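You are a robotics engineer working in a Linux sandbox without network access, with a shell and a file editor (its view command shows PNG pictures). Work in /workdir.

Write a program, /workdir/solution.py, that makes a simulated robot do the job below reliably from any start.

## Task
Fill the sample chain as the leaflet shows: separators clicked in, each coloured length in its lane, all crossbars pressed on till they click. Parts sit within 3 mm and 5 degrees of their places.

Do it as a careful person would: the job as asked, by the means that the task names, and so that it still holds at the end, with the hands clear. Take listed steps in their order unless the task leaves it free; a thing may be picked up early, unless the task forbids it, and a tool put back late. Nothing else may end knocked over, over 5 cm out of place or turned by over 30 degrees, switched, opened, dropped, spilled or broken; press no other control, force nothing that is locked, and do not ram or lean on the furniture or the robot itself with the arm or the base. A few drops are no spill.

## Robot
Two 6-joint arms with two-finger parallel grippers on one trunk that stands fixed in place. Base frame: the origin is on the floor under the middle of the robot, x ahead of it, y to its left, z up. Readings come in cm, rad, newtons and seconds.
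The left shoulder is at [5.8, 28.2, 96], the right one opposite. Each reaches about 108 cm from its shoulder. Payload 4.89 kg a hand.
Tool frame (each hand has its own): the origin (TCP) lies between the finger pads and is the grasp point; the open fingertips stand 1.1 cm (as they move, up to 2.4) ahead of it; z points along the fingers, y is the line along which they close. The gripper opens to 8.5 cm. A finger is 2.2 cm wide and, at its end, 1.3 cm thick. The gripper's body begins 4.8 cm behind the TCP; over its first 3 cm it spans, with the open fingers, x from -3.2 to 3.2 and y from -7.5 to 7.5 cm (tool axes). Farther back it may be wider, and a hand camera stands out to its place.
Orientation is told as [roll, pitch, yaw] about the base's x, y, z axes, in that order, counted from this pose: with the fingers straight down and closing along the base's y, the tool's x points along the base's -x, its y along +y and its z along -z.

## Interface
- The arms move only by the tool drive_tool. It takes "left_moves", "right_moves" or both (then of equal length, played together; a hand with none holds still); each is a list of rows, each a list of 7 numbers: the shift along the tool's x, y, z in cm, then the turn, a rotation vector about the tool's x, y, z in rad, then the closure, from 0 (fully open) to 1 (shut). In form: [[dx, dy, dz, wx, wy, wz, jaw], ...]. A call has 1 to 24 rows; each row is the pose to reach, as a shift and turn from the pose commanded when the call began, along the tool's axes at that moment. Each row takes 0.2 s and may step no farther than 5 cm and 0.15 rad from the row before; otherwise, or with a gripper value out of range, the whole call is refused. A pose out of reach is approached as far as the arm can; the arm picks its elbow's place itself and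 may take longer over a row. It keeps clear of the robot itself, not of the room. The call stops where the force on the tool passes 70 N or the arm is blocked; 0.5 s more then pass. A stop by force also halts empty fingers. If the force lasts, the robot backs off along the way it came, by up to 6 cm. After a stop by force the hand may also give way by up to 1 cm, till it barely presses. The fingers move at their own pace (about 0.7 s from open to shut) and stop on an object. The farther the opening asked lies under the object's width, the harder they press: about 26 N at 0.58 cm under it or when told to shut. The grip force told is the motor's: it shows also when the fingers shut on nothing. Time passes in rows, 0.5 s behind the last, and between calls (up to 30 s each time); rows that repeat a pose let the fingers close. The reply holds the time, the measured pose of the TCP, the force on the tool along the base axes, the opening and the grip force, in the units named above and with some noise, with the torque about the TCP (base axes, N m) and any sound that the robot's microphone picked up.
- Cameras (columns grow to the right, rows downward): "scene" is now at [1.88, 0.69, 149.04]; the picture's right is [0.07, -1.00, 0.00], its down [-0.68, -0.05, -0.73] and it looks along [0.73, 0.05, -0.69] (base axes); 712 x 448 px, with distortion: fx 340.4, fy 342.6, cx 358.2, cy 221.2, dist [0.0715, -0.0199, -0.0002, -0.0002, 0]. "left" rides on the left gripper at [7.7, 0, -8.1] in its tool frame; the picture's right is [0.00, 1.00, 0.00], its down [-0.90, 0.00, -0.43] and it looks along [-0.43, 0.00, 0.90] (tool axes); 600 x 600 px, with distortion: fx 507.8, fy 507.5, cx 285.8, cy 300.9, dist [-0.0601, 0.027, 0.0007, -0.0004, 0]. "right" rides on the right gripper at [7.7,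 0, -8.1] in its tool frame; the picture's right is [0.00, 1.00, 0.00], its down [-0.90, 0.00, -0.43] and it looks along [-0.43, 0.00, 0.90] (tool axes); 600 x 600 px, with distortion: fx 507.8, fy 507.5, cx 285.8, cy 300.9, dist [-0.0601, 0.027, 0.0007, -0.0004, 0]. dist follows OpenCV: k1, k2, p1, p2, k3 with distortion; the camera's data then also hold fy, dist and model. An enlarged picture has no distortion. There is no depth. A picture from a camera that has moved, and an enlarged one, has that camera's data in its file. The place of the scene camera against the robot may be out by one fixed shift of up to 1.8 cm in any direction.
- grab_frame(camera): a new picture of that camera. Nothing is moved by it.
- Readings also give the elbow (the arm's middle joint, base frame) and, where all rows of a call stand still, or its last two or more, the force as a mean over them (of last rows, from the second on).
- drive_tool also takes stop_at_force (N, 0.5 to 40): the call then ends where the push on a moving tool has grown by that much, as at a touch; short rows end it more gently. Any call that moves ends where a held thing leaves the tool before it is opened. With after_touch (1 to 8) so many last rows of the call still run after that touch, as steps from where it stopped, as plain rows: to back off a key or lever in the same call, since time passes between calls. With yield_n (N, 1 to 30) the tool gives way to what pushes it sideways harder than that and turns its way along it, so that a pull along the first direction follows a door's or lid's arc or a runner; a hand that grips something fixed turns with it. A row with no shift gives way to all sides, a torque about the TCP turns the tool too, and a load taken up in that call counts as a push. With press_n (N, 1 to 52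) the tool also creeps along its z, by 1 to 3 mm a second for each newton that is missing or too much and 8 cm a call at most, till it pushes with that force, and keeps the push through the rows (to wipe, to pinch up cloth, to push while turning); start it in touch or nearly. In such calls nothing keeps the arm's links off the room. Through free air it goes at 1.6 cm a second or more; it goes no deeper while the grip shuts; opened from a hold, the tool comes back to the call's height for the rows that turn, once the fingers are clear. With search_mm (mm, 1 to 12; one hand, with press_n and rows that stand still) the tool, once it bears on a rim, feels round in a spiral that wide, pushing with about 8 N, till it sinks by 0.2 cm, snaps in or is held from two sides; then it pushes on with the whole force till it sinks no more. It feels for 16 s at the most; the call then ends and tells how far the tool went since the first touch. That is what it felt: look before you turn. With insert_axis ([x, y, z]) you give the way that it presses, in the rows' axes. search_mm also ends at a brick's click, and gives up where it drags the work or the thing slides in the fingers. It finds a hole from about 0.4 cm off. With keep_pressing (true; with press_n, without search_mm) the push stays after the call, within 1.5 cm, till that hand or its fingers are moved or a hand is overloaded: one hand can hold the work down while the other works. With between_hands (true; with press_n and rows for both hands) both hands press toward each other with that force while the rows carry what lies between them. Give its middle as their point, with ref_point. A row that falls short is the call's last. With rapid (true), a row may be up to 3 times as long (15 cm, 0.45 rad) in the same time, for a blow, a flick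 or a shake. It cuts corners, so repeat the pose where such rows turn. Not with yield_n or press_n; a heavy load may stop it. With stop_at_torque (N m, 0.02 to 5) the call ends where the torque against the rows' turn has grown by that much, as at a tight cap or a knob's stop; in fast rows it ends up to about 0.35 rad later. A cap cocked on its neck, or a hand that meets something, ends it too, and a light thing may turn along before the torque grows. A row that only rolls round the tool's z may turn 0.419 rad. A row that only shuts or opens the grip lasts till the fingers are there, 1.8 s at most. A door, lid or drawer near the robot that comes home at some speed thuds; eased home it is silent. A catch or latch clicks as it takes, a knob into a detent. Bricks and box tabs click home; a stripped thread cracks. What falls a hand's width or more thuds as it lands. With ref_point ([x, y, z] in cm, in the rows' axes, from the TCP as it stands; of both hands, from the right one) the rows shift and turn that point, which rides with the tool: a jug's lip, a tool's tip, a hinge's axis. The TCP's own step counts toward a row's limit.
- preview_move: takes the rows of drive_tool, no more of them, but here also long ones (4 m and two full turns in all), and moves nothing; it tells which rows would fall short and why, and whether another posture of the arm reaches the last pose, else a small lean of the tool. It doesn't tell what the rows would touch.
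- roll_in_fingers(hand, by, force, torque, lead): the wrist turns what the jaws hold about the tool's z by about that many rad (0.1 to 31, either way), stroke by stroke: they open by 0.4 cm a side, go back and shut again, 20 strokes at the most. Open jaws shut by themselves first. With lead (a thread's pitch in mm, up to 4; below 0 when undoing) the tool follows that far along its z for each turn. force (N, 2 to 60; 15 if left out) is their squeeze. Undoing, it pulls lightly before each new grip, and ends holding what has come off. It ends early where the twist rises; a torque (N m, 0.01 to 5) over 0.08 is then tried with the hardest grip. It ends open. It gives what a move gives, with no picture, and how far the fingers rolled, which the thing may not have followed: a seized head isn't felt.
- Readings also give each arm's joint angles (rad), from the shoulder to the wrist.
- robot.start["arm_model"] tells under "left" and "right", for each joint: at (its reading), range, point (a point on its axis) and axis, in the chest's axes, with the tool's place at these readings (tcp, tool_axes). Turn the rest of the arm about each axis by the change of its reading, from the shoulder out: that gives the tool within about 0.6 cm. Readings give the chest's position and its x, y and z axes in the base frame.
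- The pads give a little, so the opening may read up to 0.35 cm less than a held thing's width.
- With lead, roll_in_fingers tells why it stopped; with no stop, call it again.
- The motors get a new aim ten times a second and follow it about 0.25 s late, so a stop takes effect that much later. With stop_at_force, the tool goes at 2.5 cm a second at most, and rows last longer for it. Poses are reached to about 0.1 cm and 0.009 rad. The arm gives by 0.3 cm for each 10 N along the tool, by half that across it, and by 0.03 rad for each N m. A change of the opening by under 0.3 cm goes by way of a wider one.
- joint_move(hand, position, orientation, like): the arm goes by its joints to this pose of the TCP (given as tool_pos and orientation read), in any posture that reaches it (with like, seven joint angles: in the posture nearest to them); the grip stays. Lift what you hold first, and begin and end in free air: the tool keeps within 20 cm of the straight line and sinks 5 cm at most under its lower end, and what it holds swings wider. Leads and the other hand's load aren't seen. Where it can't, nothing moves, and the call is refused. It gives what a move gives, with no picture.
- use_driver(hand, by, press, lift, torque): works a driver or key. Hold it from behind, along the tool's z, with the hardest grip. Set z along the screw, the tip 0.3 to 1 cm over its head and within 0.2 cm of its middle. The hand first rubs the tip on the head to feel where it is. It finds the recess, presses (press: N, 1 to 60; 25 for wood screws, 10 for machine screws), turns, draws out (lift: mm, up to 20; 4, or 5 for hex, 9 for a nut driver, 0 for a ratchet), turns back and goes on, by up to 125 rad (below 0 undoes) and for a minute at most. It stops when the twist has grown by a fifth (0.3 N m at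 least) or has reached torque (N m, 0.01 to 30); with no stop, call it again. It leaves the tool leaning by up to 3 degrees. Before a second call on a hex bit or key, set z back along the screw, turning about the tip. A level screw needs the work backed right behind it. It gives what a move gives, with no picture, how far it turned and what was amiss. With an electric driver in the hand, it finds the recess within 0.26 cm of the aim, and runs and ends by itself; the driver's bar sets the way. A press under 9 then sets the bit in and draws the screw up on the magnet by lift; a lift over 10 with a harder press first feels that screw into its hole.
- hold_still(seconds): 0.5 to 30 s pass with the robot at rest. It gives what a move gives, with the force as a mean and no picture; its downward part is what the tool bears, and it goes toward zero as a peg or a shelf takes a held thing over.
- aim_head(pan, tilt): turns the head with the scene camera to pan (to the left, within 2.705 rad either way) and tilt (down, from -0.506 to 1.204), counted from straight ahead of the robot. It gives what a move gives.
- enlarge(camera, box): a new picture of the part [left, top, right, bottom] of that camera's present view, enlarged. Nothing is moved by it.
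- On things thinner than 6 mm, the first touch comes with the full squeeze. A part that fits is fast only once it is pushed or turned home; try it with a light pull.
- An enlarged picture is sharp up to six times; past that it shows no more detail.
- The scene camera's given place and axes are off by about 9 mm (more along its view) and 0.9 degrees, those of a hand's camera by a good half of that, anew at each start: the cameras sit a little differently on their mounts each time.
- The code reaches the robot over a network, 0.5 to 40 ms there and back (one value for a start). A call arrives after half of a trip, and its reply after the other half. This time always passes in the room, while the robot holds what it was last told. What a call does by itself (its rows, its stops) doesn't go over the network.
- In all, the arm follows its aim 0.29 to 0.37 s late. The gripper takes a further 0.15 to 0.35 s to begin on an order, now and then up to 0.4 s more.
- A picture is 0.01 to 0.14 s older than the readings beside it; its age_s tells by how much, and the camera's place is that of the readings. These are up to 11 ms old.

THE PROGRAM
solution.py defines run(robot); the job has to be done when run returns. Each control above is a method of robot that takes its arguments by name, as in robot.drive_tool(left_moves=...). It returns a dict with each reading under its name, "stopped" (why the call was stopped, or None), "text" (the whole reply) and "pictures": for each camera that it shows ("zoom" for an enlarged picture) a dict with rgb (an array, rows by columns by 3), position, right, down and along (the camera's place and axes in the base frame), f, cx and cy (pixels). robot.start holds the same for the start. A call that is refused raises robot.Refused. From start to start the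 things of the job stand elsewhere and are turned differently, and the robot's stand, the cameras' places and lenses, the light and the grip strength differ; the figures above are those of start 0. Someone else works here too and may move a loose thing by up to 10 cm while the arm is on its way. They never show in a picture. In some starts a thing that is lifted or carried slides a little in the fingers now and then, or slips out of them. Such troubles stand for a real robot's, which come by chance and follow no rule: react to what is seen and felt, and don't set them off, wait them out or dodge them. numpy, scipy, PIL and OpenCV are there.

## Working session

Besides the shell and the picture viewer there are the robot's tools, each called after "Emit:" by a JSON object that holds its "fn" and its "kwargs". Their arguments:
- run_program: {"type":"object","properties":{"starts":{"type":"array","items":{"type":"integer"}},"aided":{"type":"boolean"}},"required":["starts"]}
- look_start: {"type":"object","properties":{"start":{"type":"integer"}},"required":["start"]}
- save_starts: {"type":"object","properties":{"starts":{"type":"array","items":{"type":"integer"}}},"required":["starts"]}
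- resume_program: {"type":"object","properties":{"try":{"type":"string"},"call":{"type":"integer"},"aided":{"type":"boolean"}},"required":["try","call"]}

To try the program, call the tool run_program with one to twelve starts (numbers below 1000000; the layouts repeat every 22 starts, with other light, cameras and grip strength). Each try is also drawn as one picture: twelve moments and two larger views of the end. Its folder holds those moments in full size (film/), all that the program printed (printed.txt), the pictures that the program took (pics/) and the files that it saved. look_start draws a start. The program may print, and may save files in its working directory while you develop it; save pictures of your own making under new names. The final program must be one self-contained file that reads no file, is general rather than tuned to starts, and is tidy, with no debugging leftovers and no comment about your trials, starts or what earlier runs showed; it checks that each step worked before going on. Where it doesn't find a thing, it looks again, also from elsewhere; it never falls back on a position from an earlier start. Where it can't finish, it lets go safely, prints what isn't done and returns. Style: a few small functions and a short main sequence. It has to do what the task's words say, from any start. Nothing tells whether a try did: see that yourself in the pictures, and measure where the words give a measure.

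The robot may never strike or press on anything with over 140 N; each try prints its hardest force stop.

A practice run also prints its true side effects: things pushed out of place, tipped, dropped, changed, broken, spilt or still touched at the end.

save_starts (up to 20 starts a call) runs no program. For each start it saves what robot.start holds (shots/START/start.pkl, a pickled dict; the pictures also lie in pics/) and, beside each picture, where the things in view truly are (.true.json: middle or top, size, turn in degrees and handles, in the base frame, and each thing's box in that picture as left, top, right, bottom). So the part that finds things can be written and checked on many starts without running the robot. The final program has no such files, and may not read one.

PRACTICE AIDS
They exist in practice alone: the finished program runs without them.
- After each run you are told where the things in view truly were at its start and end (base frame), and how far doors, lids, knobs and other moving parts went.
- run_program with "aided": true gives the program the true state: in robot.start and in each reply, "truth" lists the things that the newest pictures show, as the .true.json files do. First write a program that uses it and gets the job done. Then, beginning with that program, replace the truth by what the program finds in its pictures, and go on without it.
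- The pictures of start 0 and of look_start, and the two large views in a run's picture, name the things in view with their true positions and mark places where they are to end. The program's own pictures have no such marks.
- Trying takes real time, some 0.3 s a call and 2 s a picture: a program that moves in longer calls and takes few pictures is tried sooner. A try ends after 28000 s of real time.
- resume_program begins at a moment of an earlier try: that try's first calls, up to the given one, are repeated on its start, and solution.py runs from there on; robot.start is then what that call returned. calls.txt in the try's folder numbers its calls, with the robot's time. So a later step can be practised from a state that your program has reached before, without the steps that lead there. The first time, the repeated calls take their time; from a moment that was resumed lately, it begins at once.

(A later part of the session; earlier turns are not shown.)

```bash
cd /workdir; cat src/d_arms.py src/e_chain.py src/f_parts.py
```

```text
# ---------------------------------------------------------------- arms

def aimed(target, distance, heading, slant, roll=0.0):
    """The tool pose whose camera faces the target along the heading, slanted from straight down."""
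    camera = slide(target) @ spin(Z, heading) @ spin(Y, -slant) @ FINGERS_DOWN @ spin(Z, np.pi / 2 + roll)
    return camera @ slide(Z, -distance) @ inverse(CAMERA)


def backed(tool, by):
    """The tool drawn back from a grip: as nearly upward as the fingers' plane allows."""
    return slide(unit(Z - tool[2, 1] * tool[:3, 1]), by) @ tool


class Arm:
    """One arm with its gripper and its camera."""

    OFFSET, WRIST, HAND, REACH = 13.4, 10.0, 24.2, 80.8

    def __init__(self, robot, name, chain, readings, tried):
        self.robot, self.name, self.readings, self.tried = robot, name, readings, tried
        self.side = 1 if name == "left" else -1
        self.eye = Eye(robot, name, chain)
        self.opening, self.load = FULL_OPENING, None
        self.foot = np.add(robot.start["chest position"], [6.0, 42.0 * self.side, 0.0])

    def reading(self, key):
        return np.array(self.readings[f"{self.name}_{key}"], float)

    @property
    def pose(self):
        turned = pose(self.reading("tool_pos"), Rotation.from_euler("xyz", self.reading("orientation")).as_matrix())
        return inverse(self.eye.chain) @ turned @ FINGERS_DOWN

    @property
    def base(self):
        return apply(inverse(self.eye.chain), self.foot)

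    def wrist(self, place, z):
        """How far the arm is stretched, and the tool's x axis at zero roll of the wrist."""
        centre = place - self.HAND * z - self.base
        aside = np.arcsin(np.minimum(1.0, self.OFFSET / np.hypot(centre[..., 0], centre[..., 1])))
        heading = np.arctan2(centre[..., 1], centre[..., 0]) + self.side * aside
        ahead = np.stack([np.cos(heading), np.sin(heading), 0 * heading], -1)
        link = unit(np.cross(z, np.cross(Z, ahead)))
        joint = centre - self.WRIST * link
        return np.hypot(dot(joint, ahead), joint[..., 2]), -link

    def posture(self, tool):
        stretch, x = self.wrist(tool[..., :3, 3], tool[..., :3, 2])
        return stretch, np.arctan2(dot(x, tool[..., :3, 1]), dot(x, tool[..., :3, 0]))

    def strain(self, tool):
        """How awkward the pose is for the arm; inf if it is out of reach."""
        stretch, roll = self.posture(tool)
        lean = np.arccos(np.clip(-tool[..., 2, 2], -1, 1))
        cost = 3 * lean ** 2 + 0.15 * np.maximum(stretch - self.REACH + 4, 0) + 0.03 * roll ** 2
        return np.where((stretch > 35) & (stretch < self.REACH) & (abs(roll) < 2.9) & (lean < 1.2), cost, np.inf)

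    def between(self, a, b, share):
        """The pose on the way from a to b, with the wrist kept within its range."""
        place = a[:3, 3] + share * (b[:3, 3] - a[:3, 3])
        if angle_between(a, b) < 0.5 and abs(self.posture(a)[1] - self.posture(b)[1]) < 1.5:
            return pose(place, (a @ spin(step_of(inverse(a) @ b)[3:], share))[:3, :3])
        z = unit(a[:3, 2] + share * (b[:3, 2] - a[:3, 2]))
        roll = (1 - share) * self.posture(a)[1] + share * self.posture(b)[1]
        x = apply(spin(z, -roll), self.wrist(place, z)[1])
        return pose(place, np.column_stack([x, np.cross(z, x), z]))

    def path(self, a, b, pace):
        """Poses from a to b in steps that a row may take."""
        least = max(np.linalg.norm(b[:3, 3] - a[:3, 3]) / pace, angle_between(a, b) / 0.12, 1)
        for count in itertools.count(int(np.ceil(least))):
            poses = np.array([self.between(a, b, k / count) for k in range(count + 1)])
            if angle_between(poses[1:], poses[:-1]).max() < 0.12:
                return list(poses[1:])

    def drive(self, poses, **options):
        """Play the poses as rows; returns why the arm stopped, if it did."""
        start = inverse(self.pose)
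        rows = [[*step_of(start @ p).tolist(), 1 - self.opening / FULL_OPENING] for p in poses]
        self.readings.update(heard=None)
        try:
            self.readings.update(self.robot.drive_tool(**{f"{self.name}_moves": rows}, **options))
        except self.robot.Refused as refusal:
            raise Failed(f"a move was refused: {refusal}") from None
        lost = self.load and ("left the tool" in (self.readings["stopped"] or "") or not self.holds(self.load))
        if lost and not self.clicked:
            name, self.load = self.load.kind.name, None
            raise Failed(f"the {name} slipped out")
        return self.readings["stopped"]

    @property
    def clicked(self):
        return "snap" in str(self.readings["heard"])

    def holds(self, load):
        return -0.5 < self.reading("grip_width") - load.width < 0.2 and self.reading("grip_force") > 2.5

    def take(self, kind, at):
        """Note that the part at that pose sits midway between the fingers."""
        held = inverse(self.pose) @ at
        self.load = Thing(kind, slide(Y, -apply(held, kind.middle)[1]) @ held)

    def grip(self, kind, at, gently=False):
        """Shut the fingers on the part; gently where the pads get so little of it that they would ride over it."""
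        part = Thing(kind, inverse(self.pose) @ at)
        self.set_fingers(part.width - 0.28 if gently else 0.0)
        if gently and self.reading("grip_force") < 5.5:
            self.set_fingers(part.width - 0.48)
        if not self.holds(part):
            raise Failed(f"the fingers missed the {kind.name}")
        self.take(kind, at)

    def reluctance(self, tools):
        """The cost of doing once more what has come to nothing at these places."""
        return 3.0 * sum(np.linalg.norm(tools[:, :3, 3] - place, axis=1) < 1.0 for place in self.tried)

    def move(self, *goals, pace=4.0, **options):
        """Go through the goals in turn; returns why the arm stopped, if it did."""
        poses = [self.pose]
        for goal in goals:
            poses += self.path(poses[-1], goal, pace)
        for chunk in np.array_split(np.array(poses[1:]), -(-(len(poses) - 1) // 20)):
            if self.drive(chunk, **options):
                return self.readings["stopped"]
        return None

    def short_of(self, goal):
        return np.linalg.norm(self.pose[:3, 3] - goal[:3, 3])

    def settle(self, goal):
        """Take out what a long move leaves over."""
        for _ in range(3):
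            if self.short_of(goal) > 0.035 or angle_between(self.pose, goal) > 0.006:
                self.move(goal)

    def reach_to(self, goal, slack=0.1):
        """Go there gently; nothing may be in the way before the last bit."""
        if self.move(goal, pace=0.5, stop_at_force=4) and self.short_of(goal) > slack:
            raise Failed("something is in the hand's way")

    def set_fingers(self, opening):
        self.opening = opening
        self.drive([self.pose] * 2)

    def raised(self, tool):
        """The pose, lifted as far as hand and load need to pass over everything."""
        points = hand(self.load.width if self.load else self.opening).points
        points = np.vstack([points, self.load.points]) if self.load else points
        return lifted(tool, max(0.0, SAFE_Z - apply(tool, points)[:, 2].min()))

    def rise(self):
        start = lifted(self.pose, 2.0) if self.load else backed(self.pose, 2.0)
        self.move(start, self.raised(start), pace=1.2)

    def go(self, goal):
        """Travel to the goal, or to right above it if it lies low."""
        start = self.raised(self.pose)
        way = [self.raised(p) for p in self.path(start, self.raised(goal), 3.6)]
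        if self.move(start, *way, way[-1]) or self.short_of(way[-1]) > 2.0:
            raise Failed(f"the {self.name} arm did not get there")

    def park(self):
        rest = inverse(self.eye.chain) @ slide(self.foot + [42, 20 * self.side, 8]) @ FINGERS_DOWN
        if self.short_of(rest) > 2.0:
            self.go(rest)

    def look(self, points=None):
        own = Thing(hand(round(float(self.reading("grip_width")), 1)), self.pose)
        return self.eye.picture(self.eye.chain @ self.pose @ CAMERA, points, [own])

    def look_at(self, target, sight, distance, relief, width=40):
        """A picture of the target from as near that direction as the arm can come."""
        self.opening = FULL_OPENING
        tools = aimed(target, distance, *lattice(span(0, 6.0, 0.26), span(0, 0.9, 0.15), span(0, 5.8, 0.52)).T)
        cost = (8 * np.linalg.norm((tools @ CAMERA)[:, :3, 2] - sight, axis=1) + self.strain(tools)
                + 0.4 * abs(self.posture(tools)[1] - self.posture(self.pose)[1]))
        for tool in tools[np.argsort(cost)[:np.isfinite(cost).sum()]]:
            if relief.gap(apply(tool, hand(FULL_OPENING).points), 1.5) > 2.0:
                self.go(tool)
                return self.look(target + lattice(*[(-width / 2, width / 2)] * 2, [0]))
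        raise Failed(f"the {self.name} camera can't see that place")


# ---------------------------------------------------------------- finding the chain

def chain_offset(view, reach, angles):
    """The shift and turn on the bench that lay the chain's black ladder on the picture."""
    walls = lattice([-5.4, 5.4], span(-14, 14, 1.4), [2.0, 3.2, 4.3])
    rungs = lattice(span(-4, 4, 1), LINKS, [FLOOR_Z])
    gaps = lattice(span(-2, 4, 1), [-14, -8.4, -2.8, 2.8, 8.4, 14], [1.0])
    around = np.vstack([lattice([-9.5, 11], span(-15, 15, 1.5), [0]), lattice(span(-6, 6, 1.5), [-18, 18], [1])])
    dark = cv2.GaussianBlur(view.likeness("dark"), (0, 0), 0.25 * float(view.scale(np.zeros(3))))
    best = np.zeros(3)
    for spacing, width, turns in ((max(0.4, reach / 30), reach, angles), (0.2, 1.0, span(-0.04, 0.04, 0.02))):
        shifts = best * [1, 1, 0] + lattice(span(-width, width, spacing), span(-width, width, spacing), [0])
        tried = []
        for angle in best[2] + np.asarray(turns):
            score = sum(weight * view.sample(dark, shifts[:, None] + apply(spin(Z, angle), part), 0.3).mean(1)
                        for weight, part in ((1, walls), (0.7, rungs), (-0.8, gaps), (-0.6, around)))
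            tried.append((score.max(), *shifts[score.argmax(), :2], angle))
        top, *best = max(tried)
        best = np.array(best)
    return top, slide(best * [1, 1, 0]) @ spin(Z, best[2])


def find_screw(view, near, reach):
    """The pixel of the hexagon socket of the screw near that point, or None."""
    cell, rim = 0.04, 10
    offsets = np.arange(-int(reach / cell) - rim, int(reach / cell) + rim + 1) * cell
    points = near + plane(offsets, offsets, 0)
    patch = view.sample(view.grey, points)
    radius = np.hypot(*np.mgrid[-rim:rim + 1, -rim:rim + 1]) * cell
    head, mask = cv2.GaussianBlur(np.float32(radius > 0.2), (0, 0), 1), np.float32(radius < 0.35)
    kernel = (head - head[mask > 0].mean()) * mask
    contrast = cv2.matchTemplate(patch, kernel / (kernel ** 2).sum(), cv2.TM_CCORR)
    match = np.nan_to_num(cv2.matchTemplate(patch, head, cv2.TM_CCOEFF_NORMED, mask=mask), posinf=0, neginf=0)
    match *= np.clip(contrast / 40, 0, 1)
    i, j = np.add(np.unravel_index(match[1:-1, 1:-1].argmax(), np.subtract(match.shape, 2)), 1)
    if match[i, j] < 0.75:
        return None
    peak = [(a - c) / (2 * (a - 2 * b + c) - 1e-9) for a, b, c in (match[i - 1:i + 2, j], match[i, j - 1:j + 2])]
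    return view.project(points[i + rim, j + rim] + cell * np.clip([*peak, 0], -1, 1))


def sightings(view, offset, reach):
    found = [(view, screw, find_screw(view, apply(offset, screw), reach)) for screw in SCREWS]
    return [item for item in found if item[2] is not None]


def adjust(eye, seen, chain_doubt, mount_doubt):
    """Fit the camera's mount and the chain's place to the screws seen; returns their errors."""
    chain, mount = eye.chain, step_of(eye.mount)

    def errors(x):
        eye.mount, eye.chain = step(x[:6]), chain @ step([*x[6:9], 0, 0, x[9]])
        misses = [(view.project(screw) - uv) / view.scale(screw) for view, screw, uv in seen]
        return np.r_[0.02 * x[:6] / mount_doubt, 0.02 * x[6:] / chain_doubt, np.ravel(misses)]

    x = least_squares(errors, np.r_[mount, np.zeros(4)], loss="soft_l1", f_scale=0.04).x
    return np.linalg.norm(errors(x)[10:].reshape(-1, 2), axis=1)


def calibrate(arm):
    """Look at the chain's screws from all round, which gives the camera's mount and the chain's place."""
    doubts = np.array([5, 5, 2, 0.3]), np.array([0.8, 0.8, 0.8, 0.01, 0.01, 0.01])
    views, seen = [], []
    for distance, heading, slant in ((36, 1.6, 0.1), (30, 2.5, -0.35), (29, 1.6, 0.6), (33, 0, 0.55),
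                                     (30, -1.5, 0.65), (31, -1.0, 0.2)):
        tools = slide(unit(arm.base * [1, 1, 0]), span(0, 15, 1)) @ aimed(2 * Z, distance, arm.side * heading, slant)
        for tool in tools[np.isfinite(arm.strain(tools))][:1]:
            arm.go(tool)
            views.append(arm.look())
            arm.eye.balance(views[-1])
            _, offset = chain_offset(views[-1], 3.0 if seen else 6.0, [0.0] if seen else span(-0.15, 0.15, 0.05))
            if not seen:
                arm.eye.chain, offset = arm.eye.chain @ offset, np.eye(4)
            seen += sightings(views[-1], offset, 0.8)
            adjust(arm.eye, seen, *doubts)
    for reach in (0.4, 0.2):
        seen = [item for view in views for item in sightings(view, np.eye(4), reach)]
        misses = adjust(arm.eye, seen, *doubts)
    if len(seen) < 14 or np.median(misses) > 0.08:
        raise Failed("the chain's screws were not found")


def calibrate_head(view, chain):
    """Fit the scene camera's mount to the chain's place as the hands have found it."""
    eye = view.eye
    seen = sightings(view, chain_offset(view, 2.0, [0.0])[1], 0.8)
    eye.mount, eye.chain = inverse(view.told) @ chain @ inverse(eye.chain) @ view.told @ eye.mount, chain
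    if len(seen) >= 4:
        adjust(eye, seen, np.full(4, 1e-3), np.array([1, 1, 1.5, 0.015, 0.015, 0.015]))


# ---------------------------------------------------------------- measuring things

FREE = np.diag([2, 2, 2, 0.05, 0.3, 0.3])
TUMBLED = np.diag([1, 1, 1, 0.4, 0.4, 0.4])
IN_HAND = np.diag([0.5, 0.1, 0.3, 0.002, 0.1, 0.005])


def level(at):
    """The freedom of a thing at that pose to slide and turn on what it lies on."""
    return np.kron(np.eye(2), at[:3, :3].T) @ np.diag([2, 2, 0.01, 0.001, 0.001, 0.3])


def best_fit(kind, guesses, views, freedom, others, reach=1.0):
    """The support and pose of the best fit from these poses."""
    things = [Thing(kind, at) for at in guesses]
    supports = [fit(thing, views, freedom, reach, others) for thing in things]
    return max(supports), things[np.argmax(supports)].at


def on_ray(at, view, height):
    """The pose moved along the camera's line of sight to that height."""
    ray = at[:3, 3] - view.pose[:3, 3]
    return slide(ray, (height - at[2, 3]) / ray[2]) @ at


def grooves(at, view):
    """How strongly the three grooves of a crossbar's top show on this face."""
    face = view.sample(view.grey, apply(at, plane(span(-3.6, 3.6, 0.1), span(-0.66, 0.66, 0.02), 0)), np.nan)
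    ridges = face - cv2.blur(face, (9, 1))
    return float(np.std(np.median(np.nan_to_num(ridges / (face + 10)), axis=0)))


def levelled(at):
    """The pose turned about its x axis till its y axis is level and its z axis looks up."""
    across = unit(np.cross(Z, at[:3, 0]))
    return pose(at[:3, 3], np.column_stack([at[:3, 0], across, np.cross(at[:3, 0], across)]))


def footing(kind):
    """The part's skin, a little shrunk so that what only stands beside it doesn't count."""
    return kind.middle + (kind.points - kind.middle) * [0.97, 0.3 if kind.round else 0.88, 0.97]


def rested(part, relief):
    """The pose in which the part would come to rest if it were let down where it is."""
    face = upper_face(part)[0]
    top = part.at @ face
    pitch, roll = lattice(span(-0.36, 0.36, 0.012), [0] if part.kind.round else span(-0.45, 0.45, 0.09)).T
    poses = slide(top[:3, 3]) @ spin(Z, np.arctan2(top[1, 0], top[0, 0])) @ spin(Y, pitch) @ spin(X, roll) @ inverse(face)
    gaps = relief.gap(apply(poses, footing(part.kind)), 0)
    best = np.argmax(gaps - 0.01 * part.kind.size.max() * abs(pitch) - 0.05 * abs(roll))
    return lifted(poses[best], -gaps[best])


def grounded(part, support, views, others):
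    """The part's support and pose, resting on known things if the pictures allow that; none if it is inside the chain."""
    low = rested(part, Relief(others))
    low_support, low = best_fit(part.kind, [low], views, level(low), others, 0.4)
    alike = abs(low[2, 3] - part.place[2]) < 0.7 and not on_edge(part)
    support *= Relief(FIXED).gap(apply(part.at, footing(part.kind)), 0) > -0.5
    return (low_support, low) if low_support > support - 0.15 * alike else (support, part.at)


def right_way_up(at, views):
    """A crossbar's pose, turned over if its upper face shows no grooves."""
    upright, turned = sorted((at, at @ slide(Z, -0.6) @ spin(X, np.pi)), key=lambda p: -p[2, 2])
    plain = np.median([grooves(upright, view) for view in views]) < 0.0045
    return turned if upright[2, 2] > 0.7 and plain else upright


def measure_long(kind, near, flat, views, others):
    """Fit a crossbar or a length at any height and slope."""
    heights, slope = ((0.8, 2.2, 3.8, 5.6), 0.1) if kind.round else ((1.1, 2.2, 3.5, 4.9), 0.2)
    guesses = [on_ray(flat, views[0], z) @ spin(Y, pitch) for z in heights for pitch in (0, -slope, slope)]
    if kind is BAR:
        guesses += [on_ray(flat, views[0], z) @ spin(X, roll) for z in (1.2, 2.3) for roll in (-1.15, 1.15)]
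    support, at = best_fit(kind, [near, *guesses], views, FREE, others)
    support, at = grounded(Thing(kind, levelled(at) if kind.round else right_way_up(at, views)), support, views, others)
    lane = LANES.get(kind)
    if kind.round and (abs(near - lane)[:2, 3] < [3, 15]).all():
        in_lane = best_fit(kind, slide(Y, [0, flat[1, 3], at[1, 3]]) @ lane, views, level(lane), others, 0.6)
        return in_lane if in_lane[0] > support - 0.15 else (support, at)
    return support, at


@functools.cache
def tumbles():
    """Every way up of a separator, in steps of some 13 degrees, with its middle at the origin."""
    heading, tilt = np.transpose([(heading, tilt) for tilt in np.arange(15) * np.pi / 14
                                  for heading in span(0, 2 * np.pi, 0.23 / (np.sin(tilt) + 0.01))[1:]])
    turns = (spin(Z, heading) @ spin(Y, tilt))[:, None] @ spin(Z, np.arange(12) * np.pi / 12)
    return turns.reshape(-1, 4, 4) @ slide(-SEPARATOR.middle)


def evidence(view, place, slack):
    """What speaks, pixel by pixel, for an edge across each of eight directions, a shaded face and a lit face."""
    scale = float(view.scale(place))
    size = 2 * max(1, round(0.06 * scale)) + 1
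    plain = np.float32(cv2.medianBlur(np.uint8(view.grey), size) / np.percentile(view.grey, 80))
    fine, coarse = ([cv2.Sobel(cv2.GaussianBlur(plain, (0, 0), blur), -1, *order, scale=1 / 8)
                     for order in ((1, 0), (0, 1))] for blur in (0.6, size - 1))
    sharp, angle = np.hypot(*fine) - np.hypot(*coarse), np.arctan2(*fine[::-1])
    disc = cv2.getStructuringElement(cv2.MORPH_ELLIPSE, (2 * round(slack * scale) + 1,) * 2)
    edges = [cv2.dilate(ramp(sharp, 0.003, 0.015) * np.cos(angle - k * np.pi / 8) ** 12, disc) - 0.45 for k in range(8)]
    smooth = cv2.erode(ramp(sharp, 0.04, 0.01), np.ones((size, size), np.uint8)) * view.likeness("pale")
    return np.array(edges + [smooth * ramp(view.colours.max(2), least, least + 0.2) - 1 for least in (0.05, 0.35)])


def unhidden(view, place, others):
    return view.clear_of(others, [place + 0.5 * unit((view.pose[:3, 3] - place) * [1, 1, 0])], SEPARATOR.colour)


def marks(poses, view):
    """Yield for a separator in each pose the pixels on its edges and faces, and each one's layer of evidence."""
    across, heights = span(-0.7, 0.7, 0.35), span(-2.1, -0.3, 0.36)
    blade = np.vstack([lattice([-0.2, 0.2], across, heights), lattice([0], [-1, 1], heights), lattice([0], across, [0])])
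    normals = np.sign(blade + Z) * (abs(blade) == [0.2, 1.0, 0.0])
    points, tangents, first, second = SEPARATOR.edges[:, ::2]
    for batch in np.array_split(poses, len(poses) // 300 + 1):
        camera, pixels = apply(inverse(batch), view.pose[None, :3, 3]), view.project(apply(batch, np.vstack([points, blade])))
        du, dv = np.moveaxis(view.project(apply(batch, points + 0.1 * tangents)) - pixels[:, :len(points)], -1, 0)
        layers = np.hstack([np.rint(np.arctan2(du, -dv) * 8 / np.pi) % 8, 8 + (batch[:, 2, :3] @ normals.T > 0.5)])
        shown = np.hstack([np.maximum(dot(first, camera - points), dot(second, camera - points)) > 0,
                           dot(normals, unit(camera - blade)) > 0.35])
        yield from ((uv[keep], layer[keep].astype(int)) for uv, layer, keep in zip(pixels, layers, shown))


def votes(poses, shifts, view, others):
    """Yield for each pose how well the picture roughly agrees with a separator in it, after each of the shifts."""
    place, reach, rim = apply(poses[0], SEPARATOR.middle), 36, 20
    origin, zoom = view.project(place), 7 / float(view.scale(place))
    warp = np.c_[zoom * np.eye(2), reach + rim - zoom * origin]
    layers = [cv2.warpAffine(cv2.GaussianBlur(layer, (0, 0), 0.4 / zoom), warp, (2 * (reach + rim) + 1,) * 2)
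              for layer in evidence(view, place, 0.14) * unhidden(view, place, others)]
    windows = np.lib.stride_tricks.sliding_window_view(np.int8(np.multiply(layers, 60)), (2 * reach + 1,) * 2, (1, 2))
    offsets = np.int32(np.clip(np.rint(zoom * (view.project(place + shifts) - origin)), -reach, reach) + reach)
    offsets = offsets @ [1, 2 * reach + 1]
    for pixels, layer in marks(poses, view):
        u, v = np.int32(np.rint(zoom * (pixels - origin)) + rim).T
        yield windows[layer, v, u].sum(0, dtype=np.int16).take(offsets)


def agreement(separators, view, others):
    """Yield for each separator how well the picture agrees with it in detail."""
    layers = evidence(view, separators[0].middle, 0.05)
    for thing, (pixels, layer) in zip(separators, marks(np.array([thing.at for thing in separators]), view)):
        u, v = np.clip(np.int32(np.rint(pixels)), 0, np.subtract(view.grey.shape[::-1], 1)).T
        yield layers[layer, v, u] @ unhidden(view, thing.middle, others)[v, u]


def separator_guesses(place, views, others):
    """The separators over that place of the bench that agree best with the pictures, no two alike."""
    poses = slide(place * [1, 1, 0] + 2 * Z) @ tumbles()
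    shifts = lattice(span(-2.6, 2.6, 0.2), span(-2.6, 2.6, 0.2), span(-1.8, 3.0, 0.2))
    totals = map(sum, zip(*(votes(poses, shifts, view, others) for view in views)))
    scores, best = np.transpose([(total.max(), total.argmax()) for total in totals])
    guesses = []
    for at in (slide(shifts[best]) @ poses)[np.argsort(-scores)[:200]]:
        if not any(np.linalg.norm(at[:3, 3] - guess.place) < 0.7 and angle_between(guess.at, at @ EITHER_WAY).min() < 0.4
                   for guess in guesses):
            guesses.append(Thing(SEPARATOR, at))
    return guesses[:10]


def measure_separator(place, views, others):
    """Fit a separator that lies, stands or leans any way up; it has to rest on something."""
    guesses = separator_guesses(place, views, others)
    for guess in guesses:
        fit(guess, views, TUMBLED, 0.4, others)
    poses = np.array([guess.at for guess in guesses])
    gaps = Relief(others).gap(apply(poses, footing(SEPARATOR))[:, :, None], 0)
    resting = (gaps.min(1) < 0.45) & (np.mean(gaps < -0.3, axis=1) < 0.3)
    supports = resting * np.sum([list(agreement(guesses, view, others)) for view in views], axis=0) / 54
    gap = gaps[supports.argmax()].min()
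    return supports.max(), lifted(poses[supports.argmax()], -gap * (abs(gap) < 0.25))


def measure(thing, views, others):
    """The support and pose of a thing near its known place, from a view from above and slanting ones."""
    kind, near = thing.kind, thing.at
    if kind is SEPARATOR:
        return measure_separator(thing.middle, views, others)
    _, flat = next(locate(kind, views[:1], near[2, 3], others, [(c - 7, c + 7) for c in thing.place[:2]]), (0, near))
    if kind.depths:
        return measure_long(kind, near, flat, views, others)
    return best_fit(kind, [near, flat], views, level(flat), others)
```

```bash
cd /workdir; cat src/g_plan.py src/h_bench.py
```

```text
# ---------------------------------------------------------------- planning grips

Plan = namedtuple("Plan", "cost arm tool goal held opening bite", defaults=[None] * 6)
NO_PLAN = Plan(np.inf)
CLEARANCE = 0.08
TOO_DEAR = 12.0

# The spare opening, the room kept round the hand, and what that costs.
STYLES = ((1.4, 0.4, 0.0), (0.9, 0.2, 0.4), (0.5, 0.1, 1.0))


def cheapest(plans):
    return min(plans, key=lambda plan: plan.cost, default=NO_PLAN)


def first_of(plans):
    return next((plan for plan in plans if plan.arm), NO_PLAN)


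def pinch(width, tilt, depth):
    """Tool poses over a face: tilted, the fingertips that deep past it, and the pads' touch centred on its origin."""
    tools = spin(Y, tilt) @ FINGERS_DOWN
    pad = apply(tools, lattice(span(-1.1, 1.1, 0.1), [0], fingertip(width) - span(0, 2, 0.1)))
    top = pad[..., 2].min(-1) + depth
    touch = pad[..., 2] < top[:, None]
    return slide(X, -dot(pad[..., 0], touch) / touch.sum(-1)) @ slide(Z, -top) @ tools


def placing(arm, load, goals, relief, clearance=CLEARANCE):
    """The cost and the goal of the best place to let go of a part so held."""
    tools = goals @ inverse(load.at)
    cost = arm.strain(tools) + 0.6 * (goals[:, 2, 3] - goals[:, 2, 3].min())
    points = np.vstack([hand(load.width).points, hand(round(load.width + 0.6, 1)).points])
    for k in np.argsort(cost)[:np.isfinite(cost).sum()]:
        if relief.gap(apply(tools[k], points), 0.2) > clearance:
            return cost[k], goals[k]
    return np.inf, None


def grips_on(kind, face, half, shares, tilts):
    """Tool poses in the part's frame that pinch it across this face, how deep the pads get hold of it, and a cost."""
    alongs = np.unique(np.round(np.multiply(shares, half[0] * 2)) / 2)
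    along, tilt, depth = lattice(alongs, tilts, kind.depths).T
    grips = (face @ slide(X, alongs)[:, None] @ pinch(2 * half[1], *lattice(tilts, kind.depths).T)).reshape(-1, 4, 4)
    flanks, bite = apply(inverse(face), skin(kind.shape, 0.2)), depth
    for flank in (flanks[side * flanks[:, 1] > half[1] - 0.15] for side in (-1, 1)):
        x, _, z = np.moveaxis(apply(inverse(grips) @ face, flank), -1, 0)
        to_tip = (fingertip(2 * half[1]) - z) / np.cos(tilt)[:, None]
        to_side = (1.1 + x * np.sign(tilt)[:, None]) / (abs(np.sin(tilt))[:, None] + 1e-9)
        bite = np.minimum(bite, 0.02 + (np.minimum(to_tip, to_side) * (abs(x) < 1.1)).max(1))
    return grips, bite, 0.04 * along ** 2 + 1.2 * np.log(kind.depths[0] / np.maximum(bite, 0.01))


def plan_pinch(arm, thing, goals, relief, face, half, shares, tilts, least_bite):
    """The best way to take the part to one of the goals, pinched across this face."""
    kind, width = thing.kind, round(2 * half[1], 1)
    grips, bite, cost = grips_on(kind, face, half, shares, tilts)
    n, flip, roll = lattice(range(len(grips)), [0, np.pi], span(-0.6, 0.6, 0.2) if kind.round else [-0.2, 0, 0.2]).T
    grips, bite, cost = grips[n.astype(int)] @ spin(Z, flip), bite[n.astype(int)], cost[n.astype(int)]
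    axis = face @ slide(Z, -half[2])
    tools = thing.at @ axis @ spin(X, roll) @ inverse(axis) @ grips
    cost += arm.strain(tools) + abs(roll) * (0.5 if kind.round else 3) + arm.reluctance(tools)
    bite -= 0 if kind.round else abs(roll) * half[1]
    cost[bite < least_bite] = np.inf
    least = cost + np.min([arm.strain(goal @ grips) for goal in goals], axis=0)
    best = NO_PLAN
    for spare, room, price in STYLES:
        opening = round(width + spare, 1)
        for batch in np.array_split(np.argsort(least), len(least) // 100 + 1):
            batch = batch[price + least[batch] < min(best.cost - 0.3, TOO_DEAR)]
            batch = batch[relief.gap(apply(tools[batch], hand(opening).points), room) > CLEARANCE]
            for k in batch[relief.gap(apply(tools[batch], hand(round(width + 0.1, 1)).points), 0) > CLEARANCE][:25]:
                extra, goal = placing(arm, Thing(kind, inverse(grips[k])), goals, relief)
                if goal is not None:
                    extra += 0.02 * half[0] * abs(arm.posture(tools[k])[1] - arm.posture(goal @ grips[k])[1])
                    plan = Plan(price + cost[k] + extra, arm, tools[k], goal, inverse(grips[k]), opening, bite[k])
                    best = cheapest([best, plan])
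    return best


def plan_grip(arms, thing, goals, relief, shares=span(-0.8, 0.8, 0.1), tilts=span(-0.8, 0.8, 0.2), least_bite=0.2):
    """The best way for one of the arms to take the part, at these shares of its half length, to one of the goals."""
    face, half = upper_face(thing)
    spine = apply(thing.at @ face, lattice(span(0.4 - half[0], half[0] - 0.4, 0.4), [0], [0]))
    if not len(goals) or relief.gap(spine, 0) < -0.8:
        return NO_PLAN
    ways = [(face, half)]
    if thing.kind is SEPARATOR and not upright(thing):
        ways.append((face @ spin(Z, np.pi / 2), half[[1, 0, 2]]))
    tilts = [tilt for tilt in tilts if abs(tilt) < 0.5 or not thing.kind.round]
    return cheapest(plan_pinch(arm, thing, goals, relief, *way, shares, tilts, least_bite) for arm in arms for way in ways)


def free_spots(thing, relief):
    """Poses of the part, with the same face up, on bare bench with room all round; the handiest first."""
    kind, attitude = thing.kind, pose(axes=upper_face(thing)[0][:3, :3].T)
    x, y, yaw = lattice(span(-11, 25, 2), span(-60, 60, 2), np.arange(4) * np.pi / 2).T
    corners = skin(kind.shape, 2.0)
    spots = slide(X, x) @ slide(Y, y) @ spin(Z, yaw) @ lifted(attitude, -apply(attitude, corners)[:, 2].min())
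    points = apply(spots, corners) * [1, 1, 0]
    inside = (points[..., 0].min(1) > (-6 if kind.round else -12.5)) & (abs(points[..., 1]).max(1) < 64)
    order = np.argsort(np.hypot(2 * x, y) + 6 * np.maximum(-4 - x, 0))
    return spots[order][((relief.gap(points, 2.2) >= 0) & inside)[order]]


def plan_drag(arm, relief, point, travel, twist=0.0):
    """How to set the shut fingertips on that point so that they can travel and twist that way."""
    leans = [(0, 0), *((pitch, 0) for pitch in (-0.35, 0.35, -0.7, 0.7)), (0, -0.2), (0, 0.2)]
    yaw, lean, x, y = lattice(np.arange(12) * np.pi / 6, range(len(leans)), *[span(-1.2, 1.2, 0.3)] * 2).T
    pitch, roll = np.take(leans, lean.astype(int), axis=0).T
    tips = slide(X, 1.1 * np.sign(pitch)) @ slide(Y, np.sign(roll)) @ slide(Z, -fingertip(0))
    tools = slide(X, x) @ slide(Y, y) @ spin(Z, yaw) @ spin(Y, pitch) @ spin(X, -roll) @ FINGERS_DOWN @ tips
    ways = [slide(point + share * travel) @ spin(Z, share * twist) @ tools for share in (0, 0.5, 1)]
    cost = arm.strain(ways[0]) + x ** 2 + y ** 2 + abs(pitch) + abs(roll) + arm.reluctance(ways[0]) / 3
    cost[(lean > 0) & (np.hypot(x, y) > 0.65)] = np.inf
    for batch in np.array_split(np.argsort(cost)[:np.isfinite(cost).sum()], 12):
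        for way in ways:
            batch = batch[relief.gap(apply(way[batch], hand(0.0).points), 0.1) > CLEARANCE]
        for k in batch[:1]:
            return Plan(cost[k], arm, ways[0][k], ways[-1][k])
    return NO_PLAN


# ---------------------------------------------------------------- keeping track of the bench

OVERLOOKS = lattice([6], span(-44, 44, 22), [0])


class Bench:
    """What lies where, and the cameras that tell it."""

    def __init__(self, robot):
        readings, ahead = dict(robot.start), slide([78.0, 0.0, BENCH_HEIGHT])
        self.robot, self.head, self.head_told = robot, Eye(robot, "scene", ahead), None
        self.tried, self.vacated, self.at_first, self.surveyed = [], [], [], []
        self.arms = [Arm(robot, name, ahead, readings, self.tried) for name in ("left", "right")]
        self.loose, self.seated, self.views, self.busy = [], [], [], self.arms[0]

    def others(self, thing=None):
        return [other for other in FIXED + self.loose + self.seated if other is not thing]

    def empty_seats(self):
        return [(kind, seat) for kind, seat in SEATS if not any(thing.at is seat for thing in self.seated)]

    def accept(self, part, seat):
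        self.loose.remove(part)
        self.seated.append(Thing(part.kind, seat))

    def use(self, arm):
        """Park every arm but this one."""
        for other in self.arms:
            if other is not arm:
                other.park()
        self.busy = arm or self.busy
        return arm

    def nearest(self, place):
        return min(self.arms, key=lambda arm: np.linalg.norm(arm.base - place))

    def overview(self, xs, ys):
        self.use(None)
        return self.head.picture(self.head_told, lattice(xs, ys, [0, 5]))

    def find_chain(self):
        self.use(None)
        self.robot.aim_head(pan=0.0, tilt=0.76)
        self.head_told = self.head.picture().told
        view = self.overview([-20, 25], [-45, 45])
        self.head.balance(view)
        self.head.chain = self.head.chain @ chain_offset(view, 27.0, span(-0.5, 0.5, 0.1))[1]
        for arm in self.arms:
            arm.eye.chain = self.head.chain
            calibrate(self.use(arm))
        calibrate_head(self.overview([-9, 9], [-20, 20]), self.arms[0].eye.chain)

    def inspect(self, thing, arm=None):
        """Look at the thing from three sides and correct its pose; False if it isn't there."""
        arm, length = self.use(arm or self.nearest(thing.place)), thing.kind.size[0]
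        relief, across = Relief(self.others()), spin(Z, np.arctan2(thing.at[1, 1], thing.at[0, 1]) + 0.4)[:3, 0]
        self.views = [arm.look_at(apply(thing.at, X * side * length / 4), unit(0.75 * side * across - Z),
                                  24 + length / 3, relief, length + 9) for side in (0, 1, -1)]
        support, at = measure(thing, self.views, self.others(thing))
        if support > 0.45:
            thing.at, thing.measured = at, np.linalg.norm(at[:3, 3] - thing.place) < 3.0
        return support > 0.45

    def doubt(self, thing):
        """Note that the thing is handled, so that it and whatever it touches may shift."""
        for other in self.loose:
            other.measured &= cdist(other.points[::3], thing.points[::3]).min() > 1.0

    def forget(self, place):
        """Give up what is known of the things near this place that can move."""
        def near(thing):
            return cdist(thing.points[:, :2], [place[:2]]).min() < 4.0

        self.loose = [thing for thing in self.loose if not near(thing)]
        self.seated = [thing for thing in self.seated if not (near(thing) and thing.kind.round)]
        if self.missing(STAND):
            self.loose = [thing for thing in self.loose if thing.kind is not SEPARATOR]

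    def missing(self, kind):
        return max(1, sum(kind is wanted for wanted, _ in SEATS)) - sum(thing.kind is kind for thing in self.others())

    def add(self, thing):
        if not any(other.kind is thing.kind and np.linalg.norm(other.middle - thing.middle) < 1.2 for other in self.others()):
            self.loose.append(thing)

    def find(self, kind, places):
        """Take a close look at the likeliest places till all things of this kind are known."""
        for score, at in itertools.islice(places, self.missing(kind) + 3):
            thing = Thing(kind, at)
            if score > 0.15 and self.missing(kind) > 0 and self.inspect(thing):
                self.add(thing)
                if kind is STAND:
                    self.check_sockets(thing)

    def check_sockets(self, stand):
        for at in stand.at @ pose(SOCKETS):
            if fit(Thing(SEPARATOR, at), self.views, level(at) / 20, 0.2, self.others()) > 0.45:
                self.add(Thing(SEPARATOR, at, measured=True))

    def from_above(self, place):
        return self.use(self.nearest(place)).look_at(place * [1, 1, 0], -Z, 43, Relief(self.others()), 60)

    def survey(self):
        """Note how the bench looks from above, to tell later where a separator has fallen."""
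        self.at_first = [Thing(thing.kind, thing.at) for thing in self.loose]
        for place in OVERLOOKS:
            view = self.from_above(place)
            self.surveyed.append((place, self.busy, self.busy.pose, ground_plan(view, place)[1]))

    def find_fallen(self, near):
        """Look again from where the survey was made, nearest first, till all separators are known."""
        for place, arm, tool, before in sorted(self.surveyed, key=lambda item: np.linalg.norm(item[0] - near)):
            if self.missing(SEPARATOR) > 0:
                self.use(arm).opening = FULL_OPENING
                arm.go(tool)
                arm.settle(tool)
                both = self.at_first + self.loose + self.seated
                moved = [thing for thing in both if sum(thing.lies_like(other) for other in both) < 2]
                self.find(SEPARATOR, changes(arm.look(), place, before, moved))

    def take_stock(self, near=None):
        """Find the things that aren't known: near that place, then from the head, then from above all over."""
        looks = [lambda: [self.overview([-14, 36], ys) for ys in ((-66, -16), (-27, 27), (16, 66))],
                 lambda: [self.from_above(place) for place in OVERLOOKS]]
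        if near is not None:
            looks.insert(0, lambda: [self.from_above(near)])
        for look in map(functools.cache, looks):
            for kind in (*LANES, STAND, RACK, TRAY, BAR):
                if self.missing(kind) > 0:
                    self.find(kind, locate(kind, look(), 2.0 if kind.round else kind.rest, self.others()))
        self.find_fallen(near)
```

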